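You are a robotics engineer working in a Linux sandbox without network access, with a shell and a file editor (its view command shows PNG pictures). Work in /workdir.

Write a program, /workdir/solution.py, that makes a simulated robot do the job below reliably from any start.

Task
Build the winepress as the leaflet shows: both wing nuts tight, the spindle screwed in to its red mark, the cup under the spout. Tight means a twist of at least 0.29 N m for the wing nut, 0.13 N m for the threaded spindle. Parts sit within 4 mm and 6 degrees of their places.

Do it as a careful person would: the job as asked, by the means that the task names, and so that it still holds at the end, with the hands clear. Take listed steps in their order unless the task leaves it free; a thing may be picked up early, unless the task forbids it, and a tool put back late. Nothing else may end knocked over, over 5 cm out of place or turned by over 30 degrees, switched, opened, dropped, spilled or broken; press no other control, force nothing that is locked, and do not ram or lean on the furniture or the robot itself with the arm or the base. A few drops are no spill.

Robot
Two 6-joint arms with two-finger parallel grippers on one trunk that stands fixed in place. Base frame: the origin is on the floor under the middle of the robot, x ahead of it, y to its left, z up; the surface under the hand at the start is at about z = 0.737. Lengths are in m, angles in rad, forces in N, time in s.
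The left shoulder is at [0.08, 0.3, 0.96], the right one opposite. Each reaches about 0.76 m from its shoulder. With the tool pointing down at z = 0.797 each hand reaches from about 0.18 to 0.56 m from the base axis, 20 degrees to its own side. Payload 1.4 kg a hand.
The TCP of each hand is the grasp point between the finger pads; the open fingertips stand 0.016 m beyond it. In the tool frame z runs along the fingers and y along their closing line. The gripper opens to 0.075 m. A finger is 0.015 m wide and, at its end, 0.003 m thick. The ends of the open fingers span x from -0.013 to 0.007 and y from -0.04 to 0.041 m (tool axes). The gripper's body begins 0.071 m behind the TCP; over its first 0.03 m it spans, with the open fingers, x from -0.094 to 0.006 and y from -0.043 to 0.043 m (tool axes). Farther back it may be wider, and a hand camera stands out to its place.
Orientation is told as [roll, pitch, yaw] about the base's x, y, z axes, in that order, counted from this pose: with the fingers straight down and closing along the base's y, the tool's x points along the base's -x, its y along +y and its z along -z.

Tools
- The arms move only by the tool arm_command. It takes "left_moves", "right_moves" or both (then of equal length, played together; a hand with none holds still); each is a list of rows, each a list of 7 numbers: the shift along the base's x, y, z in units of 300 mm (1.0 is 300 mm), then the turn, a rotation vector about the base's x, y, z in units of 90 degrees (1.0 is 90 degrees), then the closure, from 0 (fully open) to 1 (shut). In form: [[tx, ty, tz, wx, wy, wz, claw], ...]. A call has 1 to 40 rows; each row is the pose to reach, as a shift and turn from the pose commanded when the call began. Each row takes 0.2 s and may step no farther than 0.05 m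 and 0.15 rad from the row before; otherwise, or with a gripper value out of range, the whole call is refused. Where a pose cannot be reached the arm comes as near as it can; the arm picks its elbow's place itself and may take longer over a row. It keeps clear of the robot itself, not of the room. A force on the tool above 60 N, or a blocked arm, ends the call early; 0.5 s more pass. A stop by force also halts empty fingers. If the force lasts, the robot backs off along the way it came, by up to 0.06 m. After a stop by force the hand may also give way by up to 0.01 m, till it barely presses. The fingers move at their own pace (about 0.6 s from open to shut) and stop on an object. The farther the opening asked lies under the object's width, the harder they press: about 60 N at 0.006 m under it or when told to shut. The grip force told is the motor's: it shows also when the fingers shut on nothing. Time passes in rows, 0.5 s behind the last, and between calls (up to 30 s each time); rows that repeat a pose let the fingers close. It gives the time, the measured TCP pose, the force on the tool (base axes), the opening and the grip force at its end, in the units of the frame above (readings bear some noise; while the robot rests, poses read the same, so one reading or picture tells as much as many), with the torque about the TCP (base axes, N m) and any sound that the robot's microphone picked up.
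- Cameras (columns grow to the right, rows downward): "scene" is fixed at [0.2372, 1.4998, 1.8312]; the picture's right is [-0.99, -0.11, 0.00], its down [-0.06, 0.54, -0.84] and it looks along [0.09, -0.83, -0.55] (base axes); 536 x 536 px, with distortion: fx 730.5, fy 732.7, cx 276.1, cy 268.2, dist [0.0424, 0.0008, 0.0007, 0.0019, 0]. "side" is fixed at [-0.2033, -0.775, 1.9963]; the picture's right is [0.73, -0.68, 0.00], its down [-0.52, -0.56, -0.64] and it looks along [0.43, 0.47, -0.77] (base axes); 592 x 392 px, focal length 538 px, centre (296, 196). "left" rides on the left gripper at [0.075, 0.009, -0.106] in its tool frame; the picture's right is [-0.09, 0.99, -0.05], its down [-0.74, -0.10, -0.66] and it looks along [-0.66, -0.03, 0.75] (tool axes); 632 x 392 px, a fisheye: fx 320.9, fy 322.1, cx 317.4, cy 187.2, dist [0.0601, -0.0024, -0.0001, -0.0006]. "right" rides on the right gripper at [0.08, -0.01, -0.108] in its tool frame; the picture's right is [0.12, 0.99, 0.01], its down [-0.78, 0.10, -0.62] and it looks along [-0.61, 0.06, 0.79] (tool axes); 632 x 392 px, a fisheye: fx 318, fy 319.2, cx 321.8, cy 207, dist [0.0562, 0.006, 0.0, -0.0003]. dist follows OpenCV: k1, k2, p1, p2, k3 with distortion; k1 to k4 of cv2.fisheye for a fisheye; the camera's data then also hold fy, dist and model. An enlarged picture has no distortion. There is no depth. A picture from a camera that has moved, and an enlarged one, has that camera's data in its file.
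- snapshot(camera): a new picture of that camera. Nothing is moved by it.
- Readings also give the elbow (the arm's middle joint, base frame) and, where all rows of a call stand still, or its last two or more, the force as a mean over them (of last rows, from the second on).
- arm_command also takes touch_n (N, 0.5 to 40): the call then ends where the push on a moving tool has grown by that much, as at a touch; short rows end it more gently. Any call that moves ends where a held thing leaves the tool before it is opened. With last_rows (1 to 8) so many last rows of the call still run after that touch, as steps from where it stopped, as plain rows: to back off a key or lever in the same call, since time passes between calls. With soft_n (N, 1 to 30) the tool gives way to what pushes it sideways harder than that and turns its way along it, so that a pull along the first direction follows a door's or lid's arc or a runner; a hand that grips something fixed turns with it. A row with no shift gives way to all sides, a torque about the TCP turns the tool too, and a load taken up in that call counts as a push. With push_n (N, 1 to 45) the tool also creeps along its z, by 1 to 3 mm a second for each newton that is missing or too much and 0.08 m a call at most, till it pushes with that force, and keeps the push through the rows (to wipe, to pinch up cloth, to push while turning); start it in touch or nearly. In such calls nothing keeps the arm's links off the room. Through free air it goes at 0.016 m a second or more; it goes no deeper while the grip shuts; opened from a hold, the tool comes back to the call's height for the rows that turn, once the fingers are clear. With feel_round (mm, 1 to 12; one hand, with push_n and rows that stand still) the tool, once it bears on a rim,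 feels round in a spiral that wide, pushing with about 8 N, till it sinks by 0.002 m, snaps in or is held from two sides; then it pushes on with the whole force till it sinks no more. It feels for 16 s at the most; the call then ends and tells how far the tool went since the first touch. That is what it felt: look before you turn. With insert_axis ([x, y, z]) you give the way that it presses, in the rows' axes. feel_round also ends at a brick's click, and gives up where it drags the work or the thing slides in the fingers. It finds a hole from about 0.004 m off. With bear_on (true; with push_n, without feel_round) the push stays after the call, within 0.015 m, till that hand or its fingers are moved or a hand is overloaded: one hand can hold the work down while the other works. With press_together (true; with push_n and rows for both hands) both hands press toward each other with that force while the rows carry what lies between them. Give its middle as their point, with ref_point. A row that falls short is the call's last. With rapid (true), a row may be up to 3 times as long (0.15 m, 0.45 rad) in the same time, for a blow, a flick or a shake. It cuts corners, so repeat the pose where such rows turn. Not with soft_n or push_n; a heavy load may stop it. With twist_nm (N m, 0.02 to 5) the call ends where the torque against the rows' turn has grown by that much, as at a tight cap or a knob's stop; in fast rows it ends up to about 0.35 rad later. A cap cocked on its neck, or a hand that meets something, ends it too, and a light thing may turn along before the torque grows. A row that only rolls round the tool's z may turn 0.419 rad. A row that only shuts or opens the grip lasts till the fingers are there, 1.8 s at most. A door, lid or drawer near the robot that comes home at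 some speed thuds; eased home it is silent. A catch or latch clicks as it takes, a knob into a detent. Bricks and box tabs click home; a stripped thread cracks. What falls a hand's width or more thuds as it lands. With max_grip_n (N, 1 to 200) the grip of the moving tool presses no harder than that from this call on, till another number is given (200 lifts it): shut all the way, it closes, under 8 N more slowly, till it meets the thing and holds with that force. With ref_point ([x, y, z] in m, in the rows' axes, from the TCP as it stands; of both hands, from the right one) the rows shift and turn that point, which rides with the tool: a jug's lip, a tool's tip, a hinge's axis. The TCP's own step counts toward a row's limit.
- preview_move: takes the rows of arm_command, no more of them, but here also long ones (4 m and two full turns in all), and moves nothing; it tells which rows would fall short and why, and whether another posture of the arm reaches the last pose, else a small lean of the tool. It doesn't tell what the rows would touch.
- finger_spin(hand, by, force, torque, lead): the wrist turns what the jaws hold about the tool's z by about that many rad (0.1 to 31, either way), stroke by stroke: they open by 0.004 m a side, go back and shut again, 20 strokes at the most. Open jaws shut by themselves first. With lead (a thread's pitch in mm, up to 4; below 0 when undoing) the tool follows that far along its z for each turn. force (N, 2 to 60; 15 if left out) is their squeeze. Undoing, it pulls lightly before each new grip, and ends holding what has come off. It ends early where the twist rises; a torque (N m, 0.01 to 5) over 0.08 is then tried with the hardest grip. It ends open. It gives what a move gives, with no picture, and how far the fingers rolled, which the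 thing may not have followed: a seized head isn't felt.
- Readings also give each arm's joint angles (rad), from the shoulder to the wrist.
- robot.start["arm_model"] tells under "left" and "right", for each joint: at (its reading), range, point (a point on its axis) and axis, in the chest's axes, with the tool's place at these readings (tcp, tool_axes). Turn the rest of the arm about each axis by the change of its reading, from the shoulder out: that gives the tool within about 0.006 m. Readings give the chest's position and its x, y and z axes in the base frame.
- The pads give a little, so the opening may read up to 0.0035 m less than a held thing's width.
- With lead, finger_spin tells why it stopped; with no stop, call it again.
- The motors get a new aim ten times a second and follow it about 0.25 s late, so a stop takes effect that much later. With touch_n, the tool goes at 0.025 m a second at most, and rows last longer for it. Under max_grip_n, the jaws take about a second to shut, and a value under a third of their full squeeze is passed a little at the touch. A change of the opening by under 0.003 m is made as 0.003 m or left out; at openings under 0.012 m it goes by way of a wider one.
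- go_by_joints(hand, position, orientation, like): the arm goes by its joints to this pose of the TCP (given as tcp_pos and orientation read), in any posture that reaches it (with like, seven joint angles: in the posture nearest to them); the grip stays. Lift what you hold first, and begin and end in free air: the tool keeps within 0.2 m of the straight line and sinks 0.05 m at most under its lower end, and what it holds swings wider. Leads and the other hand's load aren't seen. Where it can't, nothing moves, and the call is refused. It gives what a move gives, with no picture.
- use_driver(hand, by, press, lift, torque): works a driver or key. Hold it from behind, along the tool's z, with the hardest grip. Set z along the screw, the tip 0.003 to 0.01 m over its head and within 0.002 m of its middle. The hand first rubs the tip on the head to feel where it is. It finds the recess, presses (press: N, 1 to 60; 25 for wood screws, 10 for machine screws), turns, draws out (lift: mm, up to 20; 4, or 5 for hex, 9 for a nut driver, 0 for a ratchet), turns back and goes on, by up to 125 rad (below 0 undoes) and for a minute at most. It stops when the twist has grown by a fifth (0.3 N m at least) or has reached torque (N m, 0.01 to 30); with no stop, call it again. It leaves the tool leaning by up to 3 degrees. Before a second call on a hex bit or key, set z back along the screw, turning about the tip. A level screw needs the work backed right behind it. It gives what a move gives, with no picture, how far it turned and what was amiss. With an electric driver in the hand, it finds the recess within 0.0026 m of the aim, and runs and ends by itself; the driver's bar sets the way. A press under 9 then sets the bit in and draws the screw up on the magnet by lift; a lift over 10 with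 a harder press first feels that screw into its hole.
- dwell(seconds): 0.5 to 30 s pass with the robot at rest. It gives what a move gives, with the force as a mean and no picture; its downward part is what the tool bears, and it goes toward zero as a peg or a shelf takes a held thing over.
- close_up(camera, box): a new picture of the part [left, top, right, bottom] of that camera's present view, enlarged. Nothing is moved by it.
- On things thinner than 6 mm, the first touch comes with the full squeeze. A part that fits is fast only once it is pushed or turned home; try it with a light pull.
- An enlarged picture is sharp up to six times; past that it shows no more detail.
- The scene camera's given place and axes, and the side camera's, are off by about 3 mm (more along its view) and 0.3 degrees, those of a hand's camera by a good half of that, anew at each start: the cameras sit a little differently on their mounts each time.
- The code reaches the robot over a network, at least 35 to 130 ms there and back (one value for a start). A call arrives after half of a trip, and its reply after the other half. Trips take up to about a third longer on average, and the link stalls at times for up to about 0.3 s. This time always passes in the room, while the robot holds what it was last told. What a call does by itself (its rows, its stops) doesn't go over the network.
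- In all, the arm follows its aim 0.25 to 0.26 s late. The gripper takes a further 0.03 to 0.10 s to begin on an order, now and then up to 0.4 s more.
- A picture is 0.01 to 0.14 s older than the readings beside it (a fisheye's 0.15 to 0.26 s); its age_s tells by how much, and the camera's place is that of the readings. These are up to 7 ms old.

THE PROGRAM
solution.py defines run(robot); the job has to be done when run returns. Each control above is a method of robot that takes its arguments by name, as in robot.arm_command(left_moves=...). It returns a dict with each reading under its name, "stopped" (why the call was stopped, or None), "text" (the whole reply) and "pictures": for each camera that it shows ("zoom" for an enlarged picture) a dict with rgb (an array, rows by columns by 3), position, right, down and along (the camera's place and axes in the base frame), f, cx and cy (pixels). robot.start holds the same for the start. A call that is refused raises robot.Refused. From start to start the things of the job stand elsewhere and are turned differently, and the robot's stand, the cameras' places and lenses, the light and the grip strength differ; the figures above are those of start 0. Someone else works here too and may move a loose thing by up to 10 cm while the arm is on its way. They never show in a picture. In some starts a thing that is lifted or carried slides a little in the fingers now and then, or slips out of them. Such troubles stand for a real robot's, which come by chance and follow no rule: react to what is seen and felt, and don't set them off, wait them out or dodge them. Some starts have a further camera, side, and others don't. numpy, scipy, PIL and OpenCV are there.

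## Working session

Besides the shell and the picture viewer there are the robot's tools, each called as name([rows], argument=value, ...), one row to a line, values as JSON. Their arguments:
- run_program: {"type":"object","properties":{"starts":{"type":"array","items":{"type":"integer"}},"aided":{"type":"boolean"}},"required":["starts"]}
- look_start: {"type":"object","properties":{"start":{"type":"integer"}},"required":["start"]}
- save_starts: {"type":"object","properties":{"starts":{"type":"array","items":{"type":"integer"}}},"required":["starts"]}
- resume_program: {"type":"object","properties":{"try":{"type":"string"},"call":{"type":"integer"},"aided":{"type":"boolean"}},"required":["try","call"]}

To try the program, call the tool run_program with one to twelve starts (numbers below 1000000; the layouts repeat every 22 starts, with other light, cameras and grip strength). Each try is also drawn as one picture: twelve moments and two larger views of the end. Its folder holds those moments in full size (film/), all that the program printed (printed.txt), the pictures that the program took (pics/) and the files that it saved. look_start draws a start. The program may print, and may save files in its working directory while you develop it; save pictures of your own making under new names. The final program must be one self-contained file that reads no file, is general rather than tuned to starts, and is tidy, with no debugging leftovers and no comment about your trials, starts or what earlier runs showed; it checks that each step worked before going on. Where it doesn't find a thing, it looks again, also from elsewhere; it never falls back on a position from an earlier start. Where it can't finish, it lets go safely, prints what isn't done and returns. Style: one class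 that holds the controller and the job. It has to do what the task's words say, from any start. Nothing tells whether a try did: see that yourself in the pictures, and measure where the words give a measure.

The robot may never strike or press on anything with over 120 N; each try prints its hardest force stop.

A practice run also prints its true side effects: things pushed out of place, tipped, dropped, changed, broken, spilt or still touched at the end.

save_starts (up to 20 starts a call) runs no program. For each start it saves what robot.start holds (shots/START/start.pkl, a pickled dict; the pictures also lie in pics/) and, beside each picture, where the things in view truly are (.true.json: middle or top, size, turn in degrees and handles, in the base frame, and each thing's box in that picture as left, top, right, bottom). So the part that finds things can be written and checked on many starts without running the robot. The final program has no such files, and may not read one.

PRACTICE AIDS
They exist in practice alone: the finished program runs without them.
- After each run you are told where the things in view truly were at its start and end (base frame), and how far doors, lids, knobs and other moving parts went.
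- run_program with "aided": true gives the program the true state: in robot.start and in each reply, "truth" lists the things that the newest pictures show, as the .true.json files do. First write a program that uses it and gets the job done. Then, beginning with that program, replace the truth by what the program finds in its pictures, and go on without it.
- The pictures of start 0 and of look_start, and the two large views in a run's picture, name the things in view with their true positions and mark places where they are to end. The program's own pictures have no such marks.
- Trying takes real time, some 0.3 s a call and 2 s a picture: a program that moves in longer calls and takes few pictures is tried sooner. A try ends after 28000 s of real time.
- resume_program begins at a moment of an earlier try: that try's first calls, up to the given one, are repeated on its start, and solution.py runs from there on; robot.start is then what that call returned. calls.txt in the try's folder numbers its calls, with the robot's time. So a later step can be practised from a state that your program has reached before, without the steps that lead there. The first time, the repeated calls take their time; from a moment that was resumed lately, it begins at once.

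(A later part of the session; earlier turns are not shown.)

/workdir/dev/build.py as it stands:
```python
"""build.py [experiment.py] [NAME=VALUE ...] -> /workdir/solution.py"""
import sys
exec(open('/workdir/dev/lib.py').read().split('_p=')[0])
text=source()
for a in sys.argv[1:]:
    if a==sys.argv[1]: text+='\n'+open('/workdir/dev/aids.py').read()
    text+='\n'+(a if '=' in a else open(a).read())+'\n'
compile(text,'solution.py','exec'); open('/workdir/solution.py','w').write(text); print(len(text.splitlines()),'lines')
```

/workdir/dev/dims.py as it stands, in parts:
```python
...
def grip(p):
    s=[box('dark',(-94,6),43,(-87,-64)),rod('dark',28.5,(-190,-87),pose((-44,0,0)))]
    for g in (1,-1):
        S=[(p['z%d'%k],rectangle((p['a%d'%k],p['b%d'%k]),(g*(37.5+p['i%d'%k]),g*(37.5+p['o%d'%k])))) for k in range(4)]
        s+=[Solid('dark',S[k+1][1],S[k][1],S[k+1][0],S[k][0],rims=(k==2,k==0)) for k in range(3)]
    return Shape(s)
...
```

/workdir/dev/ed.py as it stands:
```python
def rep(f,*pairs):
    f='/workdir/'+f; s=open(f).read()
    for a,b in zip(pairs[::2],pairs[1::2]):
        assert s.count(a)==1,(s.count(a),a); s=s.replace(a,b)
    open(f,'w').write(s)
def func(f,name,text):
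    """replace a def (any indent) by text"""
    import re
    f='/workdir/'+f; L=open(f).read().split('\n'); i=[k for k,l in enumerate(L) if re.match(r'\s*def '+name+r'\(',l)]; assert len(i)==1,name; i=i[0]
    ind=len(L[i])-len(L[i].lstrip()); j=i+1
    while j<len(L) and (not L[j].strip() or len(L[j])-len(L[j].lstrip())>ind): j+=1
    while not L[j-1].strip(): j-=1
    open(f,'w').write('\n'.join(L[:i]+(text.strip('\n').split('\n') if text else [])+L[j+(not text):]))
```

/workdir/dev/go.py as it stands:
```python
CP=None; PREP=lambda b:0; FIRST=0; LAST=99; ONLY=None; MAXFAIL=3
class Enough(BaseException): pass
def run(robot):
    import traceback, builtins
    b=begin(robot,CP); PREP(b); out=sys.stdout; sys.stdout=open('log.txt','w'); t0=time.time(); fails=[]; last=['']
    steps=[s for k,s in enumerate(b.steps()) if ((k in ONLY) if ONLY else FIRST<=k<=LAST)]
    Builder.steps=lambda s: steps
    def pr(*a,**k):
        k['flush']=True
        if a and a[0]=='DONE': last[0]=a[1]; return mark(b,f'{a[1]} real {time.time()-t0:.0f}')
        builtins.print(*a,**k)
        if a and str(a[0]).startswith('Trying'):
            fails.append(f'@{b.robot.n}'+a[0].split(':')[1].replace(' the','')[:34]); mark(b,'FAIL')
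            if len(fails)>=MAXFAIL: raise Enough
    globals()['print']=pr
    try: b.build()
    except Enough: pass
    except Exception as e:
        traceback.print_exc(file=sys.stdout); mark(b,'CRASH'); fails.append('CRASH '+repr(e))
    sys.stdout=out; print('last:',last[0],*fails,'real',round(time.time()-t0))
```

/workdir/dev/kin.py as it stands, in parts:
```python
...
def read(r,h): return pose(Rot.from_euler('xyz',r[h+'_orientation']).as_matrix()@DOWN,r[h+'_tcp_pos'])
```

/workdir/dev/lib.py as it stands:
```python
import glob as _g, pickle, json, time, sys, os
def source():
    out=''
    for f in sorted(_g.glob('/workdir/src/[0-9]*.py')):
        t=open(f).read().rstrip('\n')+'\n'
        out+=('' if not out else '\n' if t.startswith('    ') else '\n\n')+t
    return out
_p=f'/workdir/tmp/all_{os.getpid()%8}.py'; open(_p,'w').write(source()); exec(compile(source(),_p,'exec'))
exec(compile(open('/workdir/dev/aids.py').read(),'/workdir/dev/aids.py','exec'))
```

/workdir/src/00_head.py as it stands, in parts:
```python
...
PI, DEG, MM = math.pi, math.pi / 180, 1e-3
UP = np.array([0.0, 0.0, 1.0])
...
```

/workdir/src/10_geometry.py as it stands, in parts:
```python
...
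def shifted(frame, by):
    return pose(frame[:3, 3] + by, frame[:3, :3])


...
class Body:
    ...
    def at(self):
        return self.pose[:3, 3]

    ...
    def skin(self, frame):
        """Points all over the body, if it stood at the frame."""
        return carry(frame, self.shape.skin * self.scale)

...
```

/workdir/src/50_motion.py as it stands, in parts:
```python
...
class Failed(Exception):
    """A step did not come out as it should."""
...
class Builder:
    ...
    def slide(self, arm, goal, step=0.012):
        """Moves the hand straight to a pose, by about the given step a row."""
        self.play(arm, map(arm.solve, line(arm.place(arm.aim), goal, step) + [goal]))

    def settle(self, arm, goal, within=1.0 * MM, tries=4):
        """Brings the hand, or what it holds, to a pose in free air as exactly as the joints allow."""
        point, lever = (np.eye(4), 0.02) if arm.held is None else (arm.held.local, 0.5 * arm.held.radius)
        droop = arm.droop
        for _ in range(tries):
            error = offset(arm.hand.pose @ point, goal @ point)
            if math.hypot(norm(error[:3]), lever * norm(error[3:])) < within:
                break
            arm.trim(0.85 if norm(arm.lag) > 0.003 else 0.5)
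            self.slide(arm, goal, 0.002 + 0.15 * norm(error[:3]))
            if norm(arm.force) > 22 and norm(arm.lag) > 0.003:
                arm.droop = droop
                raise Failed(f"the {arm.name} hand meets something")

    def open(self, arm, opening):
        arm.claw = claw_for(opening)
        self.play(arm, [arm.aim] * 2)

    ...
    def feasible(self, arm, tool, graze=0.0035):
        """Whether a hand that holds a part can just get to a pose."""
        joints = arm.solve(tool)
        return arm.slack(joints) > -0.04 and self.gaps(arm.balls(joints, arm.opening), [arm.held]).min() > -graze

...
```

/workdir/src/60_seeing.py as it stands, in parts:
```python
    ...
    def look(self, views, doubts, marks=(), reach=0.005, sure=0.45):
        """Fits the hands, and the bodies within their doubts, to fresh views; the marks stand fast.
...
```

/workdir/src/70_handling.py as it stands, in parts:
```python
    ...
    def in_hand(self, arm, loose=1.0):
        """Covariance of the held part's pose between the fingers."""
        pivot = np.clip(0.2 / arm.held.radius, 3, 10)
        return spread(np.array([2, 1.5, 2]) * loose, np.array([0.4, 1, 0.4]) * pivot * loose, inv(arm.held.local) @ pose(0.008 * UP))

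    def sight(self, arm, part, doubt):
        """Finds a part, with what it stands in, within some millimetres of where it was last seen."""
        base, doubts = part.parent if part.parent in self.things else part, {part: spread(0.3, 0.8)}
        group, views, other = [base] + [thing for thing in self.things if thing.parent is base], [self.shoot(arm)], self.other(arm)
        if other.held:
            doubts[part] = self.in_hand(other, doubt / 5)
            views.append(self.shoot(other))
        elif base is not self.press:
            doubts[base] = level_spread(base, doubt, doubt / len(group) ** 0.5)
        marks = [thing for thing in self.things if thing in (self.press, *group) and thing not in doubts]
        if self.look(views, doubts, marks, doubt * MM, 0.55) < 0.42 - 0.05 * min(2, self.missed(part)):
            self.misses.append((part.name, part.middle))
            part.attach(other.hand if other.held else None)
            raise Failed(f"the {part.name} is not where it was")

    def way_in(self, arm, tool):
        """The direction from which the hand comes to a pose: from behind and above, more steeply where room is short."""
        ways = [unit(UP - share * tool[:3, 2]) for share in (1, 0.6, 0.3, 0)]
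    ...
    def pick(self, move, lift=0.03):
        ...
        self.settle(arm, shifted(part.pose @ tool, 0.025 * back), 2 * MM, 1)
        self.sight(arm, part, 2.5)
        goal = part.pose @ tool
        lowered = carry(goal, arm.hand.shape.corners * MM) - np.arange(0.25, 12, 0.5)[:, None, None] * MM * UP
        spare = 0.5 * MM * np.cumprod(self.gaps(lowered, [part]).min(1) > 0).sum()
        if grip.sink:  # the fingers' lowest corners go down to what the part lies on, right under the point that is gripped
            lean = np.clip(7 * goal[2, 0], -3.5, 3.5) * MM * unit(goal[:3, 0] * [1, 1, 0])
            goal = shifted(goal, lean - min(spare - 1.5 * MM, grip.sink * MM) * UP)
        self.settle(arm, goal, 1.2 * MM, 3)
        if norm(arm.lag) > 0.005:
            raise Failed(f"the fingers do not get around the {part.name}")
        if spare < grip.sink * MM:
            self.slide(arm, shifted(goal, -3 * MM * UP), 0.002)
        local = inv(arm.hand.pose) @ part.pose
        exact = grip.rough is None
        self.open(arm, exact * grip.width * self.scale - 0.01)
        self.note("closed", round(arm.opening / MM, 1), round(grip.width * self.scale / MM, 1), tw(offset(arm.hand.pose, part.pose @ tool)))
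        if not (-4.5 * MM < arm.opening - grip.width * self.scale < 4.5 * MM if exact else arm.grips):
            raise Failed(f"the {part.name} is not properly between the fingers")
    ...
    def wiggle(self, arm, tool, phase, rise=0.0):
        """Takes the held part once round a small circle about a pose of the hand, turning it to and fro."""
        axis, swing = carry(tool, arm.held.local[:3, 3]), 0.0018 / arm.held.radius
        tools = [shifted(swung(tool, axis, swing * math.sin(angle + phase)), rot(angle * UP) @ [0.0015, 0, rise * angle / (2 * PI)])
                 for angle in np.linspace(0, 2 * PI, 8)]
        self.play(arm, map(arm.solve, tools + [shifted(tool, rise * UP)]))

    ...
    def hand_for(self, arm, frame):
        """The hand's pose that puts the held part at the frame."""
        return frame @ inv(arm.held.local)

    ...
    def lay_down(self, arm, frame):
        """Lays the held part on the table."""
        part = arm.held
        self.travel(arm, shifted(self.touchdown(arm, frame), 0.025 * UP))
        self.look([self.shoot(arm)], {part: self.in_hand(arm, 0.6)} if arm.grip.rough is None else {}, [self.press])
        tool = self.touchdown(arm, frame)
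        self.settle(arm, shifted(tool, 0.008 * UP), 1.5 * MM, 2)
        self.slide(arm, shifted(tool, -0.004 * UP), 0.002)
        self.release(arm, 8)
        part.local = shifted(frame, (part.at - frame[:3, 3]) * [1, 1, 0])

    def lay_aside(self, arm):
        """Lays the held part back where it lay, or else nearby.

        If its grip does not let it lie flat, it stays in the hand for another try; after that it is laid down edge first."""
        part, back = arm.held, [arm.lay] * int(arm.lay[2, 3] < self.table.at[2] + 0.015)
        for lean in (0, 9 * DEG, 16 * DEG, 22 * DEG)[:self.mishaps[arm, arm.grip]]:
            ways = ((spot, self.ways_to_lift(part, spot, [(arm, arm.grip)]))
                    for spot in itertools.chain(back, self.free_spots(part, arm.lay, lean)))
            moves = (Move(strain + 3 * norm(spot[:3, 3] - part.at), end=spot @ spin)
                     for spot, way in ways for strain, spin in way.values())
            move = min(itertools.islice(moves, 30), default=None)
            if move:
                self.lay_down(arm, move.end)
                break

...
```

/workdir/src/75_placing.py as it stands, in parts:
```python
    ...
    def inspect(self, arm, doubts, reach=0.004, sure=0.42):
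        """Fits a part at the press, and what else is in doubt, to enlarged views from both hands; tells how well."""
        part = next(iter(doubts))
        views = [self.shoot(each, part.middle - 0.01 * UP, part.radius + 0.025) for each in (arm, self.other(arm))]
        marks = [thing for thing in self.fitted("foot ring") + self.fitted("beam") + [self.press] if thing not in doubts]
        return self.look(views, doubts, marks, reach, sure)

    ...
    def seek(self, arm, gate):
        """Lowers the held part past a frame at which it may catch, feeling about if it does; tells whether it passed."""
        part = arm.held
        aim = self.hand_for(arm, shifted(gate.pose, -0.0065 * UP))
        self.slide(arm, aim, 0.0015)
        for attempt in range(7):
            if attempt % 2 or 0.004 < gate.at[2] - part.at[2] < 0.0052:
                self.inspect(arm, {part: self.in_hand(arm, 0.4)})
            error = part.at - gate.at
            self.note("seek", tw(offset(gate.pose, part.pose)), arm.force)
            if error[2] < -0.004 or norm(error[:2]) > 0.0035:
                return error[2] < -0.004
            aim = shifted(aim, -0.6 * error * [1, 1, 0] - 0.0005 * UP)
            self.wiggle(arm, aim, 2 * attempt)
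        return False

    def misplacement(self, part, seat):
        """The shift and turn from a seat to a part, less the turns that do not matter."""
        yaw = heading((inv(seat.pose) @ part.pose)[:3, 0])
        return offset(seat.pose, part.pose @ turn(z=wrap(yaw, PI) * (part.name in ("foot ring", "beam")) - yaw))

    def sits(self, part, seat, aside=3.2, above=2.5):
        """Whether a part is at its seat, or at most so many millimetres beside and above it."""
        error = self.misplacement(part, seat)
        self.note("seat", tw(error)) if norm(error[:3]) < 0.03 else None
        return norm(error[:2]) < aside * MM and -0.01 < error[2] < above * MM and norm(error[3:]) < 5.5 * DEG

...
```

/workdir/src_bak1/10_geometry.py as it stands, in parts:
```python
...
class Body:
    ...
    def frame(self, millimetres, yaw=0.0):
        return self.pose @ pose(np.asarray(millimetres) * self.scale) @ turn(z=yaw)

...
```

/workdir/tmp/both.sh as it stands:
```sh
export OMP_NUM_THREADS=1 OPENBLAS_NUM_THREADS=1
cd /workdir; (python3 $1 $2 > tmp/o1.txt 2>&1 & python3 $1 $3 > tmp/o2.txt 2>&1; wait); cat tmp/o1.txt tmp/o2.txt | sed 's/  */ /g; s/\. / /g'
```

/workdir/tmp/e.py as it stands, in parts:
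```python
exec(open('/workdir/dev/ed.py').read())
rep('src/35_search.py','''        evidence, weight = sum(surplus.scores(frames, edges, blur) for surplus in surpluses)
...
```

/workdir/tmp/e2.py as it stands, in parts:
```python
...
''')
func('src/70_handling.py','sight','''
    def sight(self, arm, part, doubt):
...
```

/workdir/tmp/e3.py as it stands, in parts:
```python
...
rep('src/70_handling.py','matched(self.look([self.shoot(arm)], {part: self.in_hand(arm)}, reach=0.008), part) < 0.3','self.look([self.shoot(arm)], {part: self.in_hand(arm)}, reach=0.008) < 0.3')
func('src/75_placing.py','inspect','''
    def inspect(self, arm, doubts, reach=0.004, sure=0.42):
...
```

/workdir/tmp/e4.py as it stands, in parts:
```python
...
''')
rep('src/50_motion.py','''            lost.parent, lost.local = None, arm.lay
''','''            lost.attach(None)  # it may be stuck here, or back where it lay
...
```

```bash
cd /workdir && rm -rf runs/0*/rec && find runs -name "look*.jpg" -delete && du -sh runs && rm -rf tmp/src_052 && cp -r src tmp/src_052b && cat > tmp/e1.py <<'EOF'
exec(open('/workdir/dev/ed.py').read())
rep('src/70_handling.py',
'''        marks = [thing for thing in self.things if thing in (self.press, *group) and thing not in doubts]
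        if self.look(views''','''        marks, was = [thing for thing in self.things if thing in (self.press, *group) and thing not in doubts], part.middle
        if self.look(views''',
'''            raise Failed(f"the {part.name} is not where it was")
''','''            raise Failed(f"the {part.name} is not where it was")
        if norm(part.middle - was) > 0.022:
            raise Failed(f"the {part.name} has been moved")
''',
'''        part, back = arm.held, [arm.lay] * int(arm.lay[2, 3] < self.table.at[2] + 0.015)
''','''        part = arm.held
        back = [arm.lay] * int(part.skin(arm.lay)[:, 2].min() < self.table.at[2] + 0.003)
''',
'''        self.settle(arm, goal, 1.2 * MM, 3)
        if norm(arm.lag) > 0.005:
''','''        self.settle(arm, goal, 1.2 * MM, 3, touching=spare < grip.sink * MM)
        if norm(arm.lag) > 0.005:
''')
rep('src/50_motion.py',
'''    def settle(self, arm, goal, within=1.0 * MM, tries=4):
        """Brings the hand, or what it holds, to a pose in free air as exactly as the joints allow."""''',
'''    def settle(self, arm, goal, within=1.0 * MM, tries=4, touching=False):
        """Brings the hand, or what it holds, to a pose in free air, or just touching, as exactly as the joints allow."""''',
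'''                arm.droop = droop
                raise Failed(f"the {arm.name} hand meets something")
''','''                arm.droop = droop
                if not touching:
                    raise Failed(f"the {arm.name} hand meets something")
                self.slide(arm, shifted(goal, 1.5 * MM * UP), 0.002)
                break
''')
EOF
python3 tmp/e1.py; cat src/45_grips.py; sed -n 1,224p src/40_arm.py | grep -n "def \|lag" 
```

```text
2.1G	runs
# ---------------------------------------------------------------- ways to hold the parts (millimetres and degrees)

@dataclasses.dataclass(eq=False)
class Grip:
    """A point of a part that lies between the pads, and the direction of the fingers."""
    at: tuple
    azimuth: float
    tilt: float
    width: float
    depth: float = 8  # of the point, from the fingers' ends
    spare: float = 8  # room on each side while the jaws are open
    cost: float = 0
    sink: float = 0  # so much deeper the fingers go where there is room
    above: float = 0  # so far above its seat the part is let go
    pivot: float = 0  # by so much the part may tip between the pads as they close
    rough: np.ndarray = None  # for a grip in which the part may turn: the level frame in which the direction counts

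    def tool(self, scale, pivot=0.0):
        """The hand's pose in the part's frame."""
        frame = pose(np.array(self.at) * scale, self.rough)
        return frame @ tool_pose((0, 0, 0), self.azimuth * DEG, (self.tilt - pivot) * DEG) @ pose((self.depth - 16) * MM * UP)

    def opening(self, scale, spare=None):
        return min(self.width * scale + 2 * (spare or self.spare) * MM, FULL_OPENING)


def wall_grips(radius, width, angles, lowest, tilts):
    """Grips across a round wall; the fingers reach down to the lowest height."""
    return [Grip((radius * math.cos(angle * DEG), radius * math.sin(angle * DEG),
                  lowest + 8 * math.cos(tilt * DEG) + 6 * abs(math.sin(tilt * DEG))), angle + way, tilt, width, above=1.5)
            for angle in angles for way in (90, -90) for tilt in tilts]


TILTS = (-30, -15, 0, 15, 25, 32, 38, 43, 48, 53, 58, 64, 70, 76)
GRIPS = {
    "foot ring": wall_grips(57.4, 22.3, range(36, 145, 18), 3.5, TILTS),
    "top ring": wall_grips(57.4, 22.1, [0], 3.5, TILTS),
    "stave": [Grip((0, 0, 65), azimuth, tilt, width, 11, 6, cost) for tilt in TILTS
              for azimuth, width, cost in ((0, 10, 0.0), (90, 26, 0.1))]
             + [Grip((-7, 0, 66), 0, tilt, 10, 7, 6, 0.4) for tilt in TILTS[6:]]
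             + [Grip((-9, 0, 66), 0, tilt, 10, 5, 6, 0.5) for tilt in (70, 76, 80)]
             + [Grip((0, 0, 73), 90, tilt, 26, 6, 6, 1.2, above=8) for tilt in TILTS[4:]]
             + [Grip((0, 0, 65), 90, tilt, 26, 0, 6, 0.7, sink=7) for tilt in range(54, 100, 8)],
    "plate": [Grip((0, 0, 49), 0, tilt, 25.8, above=1.5) for tilt in TILTS]
             + [Grip((0, 0, 52), 0, tilt, 25.8, 6, cost=0.06 * above, above=above) for tilt in TILTS[5:11] for above in (6, 10, 14)],
    "beam": [Grip((0, 0, 15.5 + 5 * math.cos(tilt * DEG) + 6 * abs(math.sin(tilt * DEG))), azimuth, tilt, 26.6, 5)
             for azimuth in range(0, 180, 15) for tilt in TILTS],
    "wing nut": [Grip((0, 0, 16.4), 90, tilt, 41.6, 0, sink=7, pivot=max(0, 9 - abs(tilt - 76) / 2))
                 for tilt in (-25, 0, 25, *range(40, 150, 8))],
    "spindle": [Grip((0, 0, 45), 90, tilt, 11.7, 3, sink=7) for tilt in range(54, 140, 8)],
    "cup": [Grip((0, 0, 26), 0, tilt, 50.5, 12, above=1.5) for tilt in TILTS]
           + [Grip((0, y, 37), 0, tilt, 3, 3, cost=0.6, above=1.5) for y in (23.8, -23.8) for tilt in TILTS[5:12]],
}

# For moving a part about the table: a point of it, its width there, and the azimuths in which the fingers meet it squarely.
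ROUGH = {"wing nut": [((0, 0, 14.5), 41.6, (90, 270)), ((14, 0, 12), 26, (0, 180)), ((-14, 0, 12), 26, (0, 180))],
         "spindle": [((0, 0, 62), 24, (90, 270)), ((20, 0, HANDLE_Z), 20, (0, 180)), ((-20, 0, HANDLE_Z), 20, (0, 180))],
         "stave": [((0, 0, 37.5), 40, (70, 110, 250, 290))]}


def rough_grips(part):
    """Grips from all sides on a part as it lies now."""
    level = (inv(part.pose) @ turn(z=heading(np.cross(UP, part.pose[:3, 2]) + 0.3 * part.pose[:3, 0])))[:3, :3]
    return [Grip(at, azimuth + skew, tilt, width, 0, cost=0.4 + abs(skew) / 20, sink=8, rough=level)
            for at, width, azimuths in ROUGH.get(part.name, []) for azimuth in azimuths
            for skew in (0, -22, 22) for tilt in (0, 18, 32, 40, 46)]


# In how many turns about its axis a part is alike.
TURNS = {"top ring": 24, "plate": 24, "cup": 24}
# These parts are not centred by their seats; they are let go within so many millimetres of the middle.
LOOSE_FITS = {"foot ring": 1.8, "top ring": 1.8, "plate": 2.7, "cup": 1.8}
FIRST_TURN = 70 * DEG  # by this much a thread has taken


@dataclasses.dataclass
class Thread:
    """How a part is screwed home: its pitch (mm), the twists (N m) that it needs and that it gets, and the holds on it.

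    A hold is a height on the part and its width there; the holds take turns every quarter of the way round."""
    pitch: float
    needed: float
    twist: float
    holds: list
    tilts: tuple  # of the fingers, at which they clear the rest of the part

    def opening(self, scale):
        """Of the jaws, while they go back round the part."""
        return min(self.holds[-1][1] * scale + 0.028, FULL_OPENING)


THREADS = {"wing nut": Thread(1.25, 0.29, 0.46, [(11.5, 16), (16, 41.6)], (70, 78, 62, 54)),
           "spindle": Thread(3.0, 0.13, 0.24, [(40, 11.7)], (86, 92, 82))}
7:def tool_pose(at, azimuth, tilt):
12:def claw_for(opening):
16:def camera_pose(picture):
35:    def __init__(self, name, start):
55:    def reading(self, reply):
59:    def links(self, joints):
71:    def forward(self, joints):
75:    def inverse(self, tool):
89:    def slack(self, joints):
95:    def levers(self, joints):
101:    def joint_errors(self, joints):
104:    def place(self, joints):
108:    def solve(self, true_pose):
113:    def commands(self, route):
121:    def anchor(self):
126:    def trim(self, share):
132:    def grips(self):
137:    def lag(self):
141:    def motions(self, joints):
148:    def influence(self, joints):
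154:    def hand_doubt(self):
158:    def believe(self, errors, doubt):
164:    def loosen(self, kept):
170:    def distrust(self, shift):
174:    def update(self, reply):
181:    def stand_at(self, read):
185:    def learn(self, seen_pose, noise=0.0, left=0.0):
192:    def stance(self, point, azimuth, dip, far):
199:    def paced(self, corners):
208:    def balls(self, joints, opening, load=None):
220:    def apart(self, balls, joints=None):
```

```bash
cd /workdir && grep -n "FOOT_HEIGHT\b.*=\|SLOT_FLOOR" src/20_parts.py | head -3; sed -n 113,140p src/40_arm.py; cat > tmp/e1.py <<'EOF'
exec(open('/workdir/dev/ed.py').read())
rep('src/70_handling.py','touching=spare < grip.sink * MM)','touching=grip.sink > 0)')
rep('src/50_motion.py',
'''                if not touching:
                    raise Failed(f"the {arm.name} hand meets something")
                self.slide(arm, shifted(goal, 1.5 * MM * UP), 0.002)
                break
''','''                if touching:
                    break
                raise Failed(f"the {arm.name} hand meets something")
''')
rep('src/75_placing.py',
'''                self.inspect(arm, {part: self.in_hand(arm, 0.4)})
                aside = ''','''                self.inspect(arm, {part: self.in_hand(arm, 0.4)})
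                if part.name == "stave" and not self.sits(part, seat, 5, above):
                    self.ease(arm, onward)
                    above = max(above, min(above + 2.5, 9))  # from there it drops home by itself
                aside = ''',
'''    def misplacement(self''','''    def ease(self, arm, gate):
        """Sets a part that has tipped in the fingers and jams upright again, and wiggles it on toward a frame."""
        tool = self.hand_for(arm, gate.pose)
        if self.feasible(arm, shifted(tool, 0.004 * UP)):
            self.slide(arm, tool, 0.002)
            self.wiggle(arm, tool, 0)
            self.inspect(arm, {arm.held: self.in_hand(arm, 0.4)})

    def misplacement(self''')
EOF
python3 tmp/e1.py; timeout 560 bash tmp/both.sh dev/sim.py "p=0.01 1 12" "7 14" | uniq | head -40
```

```text
4:SLOT_RADIUS, SLOT_FLOOR, FOOT_HEIGHT, STAVE_LENGTH = 56.0, 4.0, 18.0, 75.0
6:STAVE_TOP = TRAY_TOP + SLOT_FLOOR + STAVE_LENGTH
37:    return turn(z=index * 36 * DEG) @ pose((0, SLOT_RADIUS, SLOT_FLOOR))
    def commands(self, route):
        """The poses to command, a row each, so that the soft and sticky joints follow a route of joint angles."""
        poses = [self.command]
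        for joints in route:
            self.lead, self.aim = np.clip(self.lead + 5 * (joints - self.aim), -self.FRICTION, self.FRICTION), joints
            poses += line(poses[-1], self.forward(np.clip(joints + self.lead - self.droop, *self.limits.T)), 0.048)
        return poses[1:]

    def anchor(self):
        """Works out anew, from where the arm stands and its usual droop, which pose is commanded."""
        self.aim, self.droop = self.joints, np.array([0, -0.005, 0.018, -0.018, 0, 0])
        self.command = self.forward(self.aim + self.lead - self.droop)

    def trim(self, share):
        """Puts a share of the way that the joints are off their aim down to their droop."""
        miss = np.clip(share * (self.joints - self.aim), *(self.DROOPS - self.droop))
        self.droop, self.aim = self.droop + miss, self.aim + miss

    @property
    def grips(self):
        """Whether something keeps the jaws from closing as far as they are told."""
        return self.opening > (1 - self.claw) * FULL_OPENING + 0.003

    @property
    def lag(self):
        """From where the hand is to where it is meant to be."""
        return (self.forward(self.aim) - self.read)[:3, 3]

Trying to set stave 7: the stave is not seen in the hand.
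Trying to set the top ring: the top ring is not seen in the hand.
1 837 calls; worst gap -6.4 after set the beam lay_down 32s
 carry rows 586 beyond edge 0.00 within 5cm 0.02 heights [0.12 0.16 0.23 0.28 0.37] edge x 0.32
Trying to set stave 1: the stave is not where it was.
Trying to set stave 10: the stave is not where it was.
Trying to tighten the left wing nut: the wing nut is no longer seen on its thread.
Trying to tighten the right wing nut: the wing nut is no longer seen on its thread.
12 910 calls; worst gap -7.2 after tighten the left wing nut lay_down 41s
 carry rows 636 beyond edge 0.00 within 5cm 0.02 heights [0.13 0.16 0.23 0.3 0.4 ] edge x 0.20
7 752 calls; worst gap -8.4 after tighten the left wing nut lay_down 27s
 carry rows 564 beyond edge 0.00 within 5cm 0.03 heights [0.13 0.17 0.25 0.28 0.38] edge x 0.28
14 745 calls; worst gap -6.9 after set the beam lay_down 29s
 carry rows 564 beyond edge 0.00 within 5cm 0.03 heights [0.13 0.16 0.23 0.28 0.37] edge x 0.28
```

```bash
cd /workdir && python3 dev/build.py dev/go.py MAXFAIL=10 && rm -rf tmp/src_053 && cp -r src tmp/src_053
```

```text
2664 lines
```

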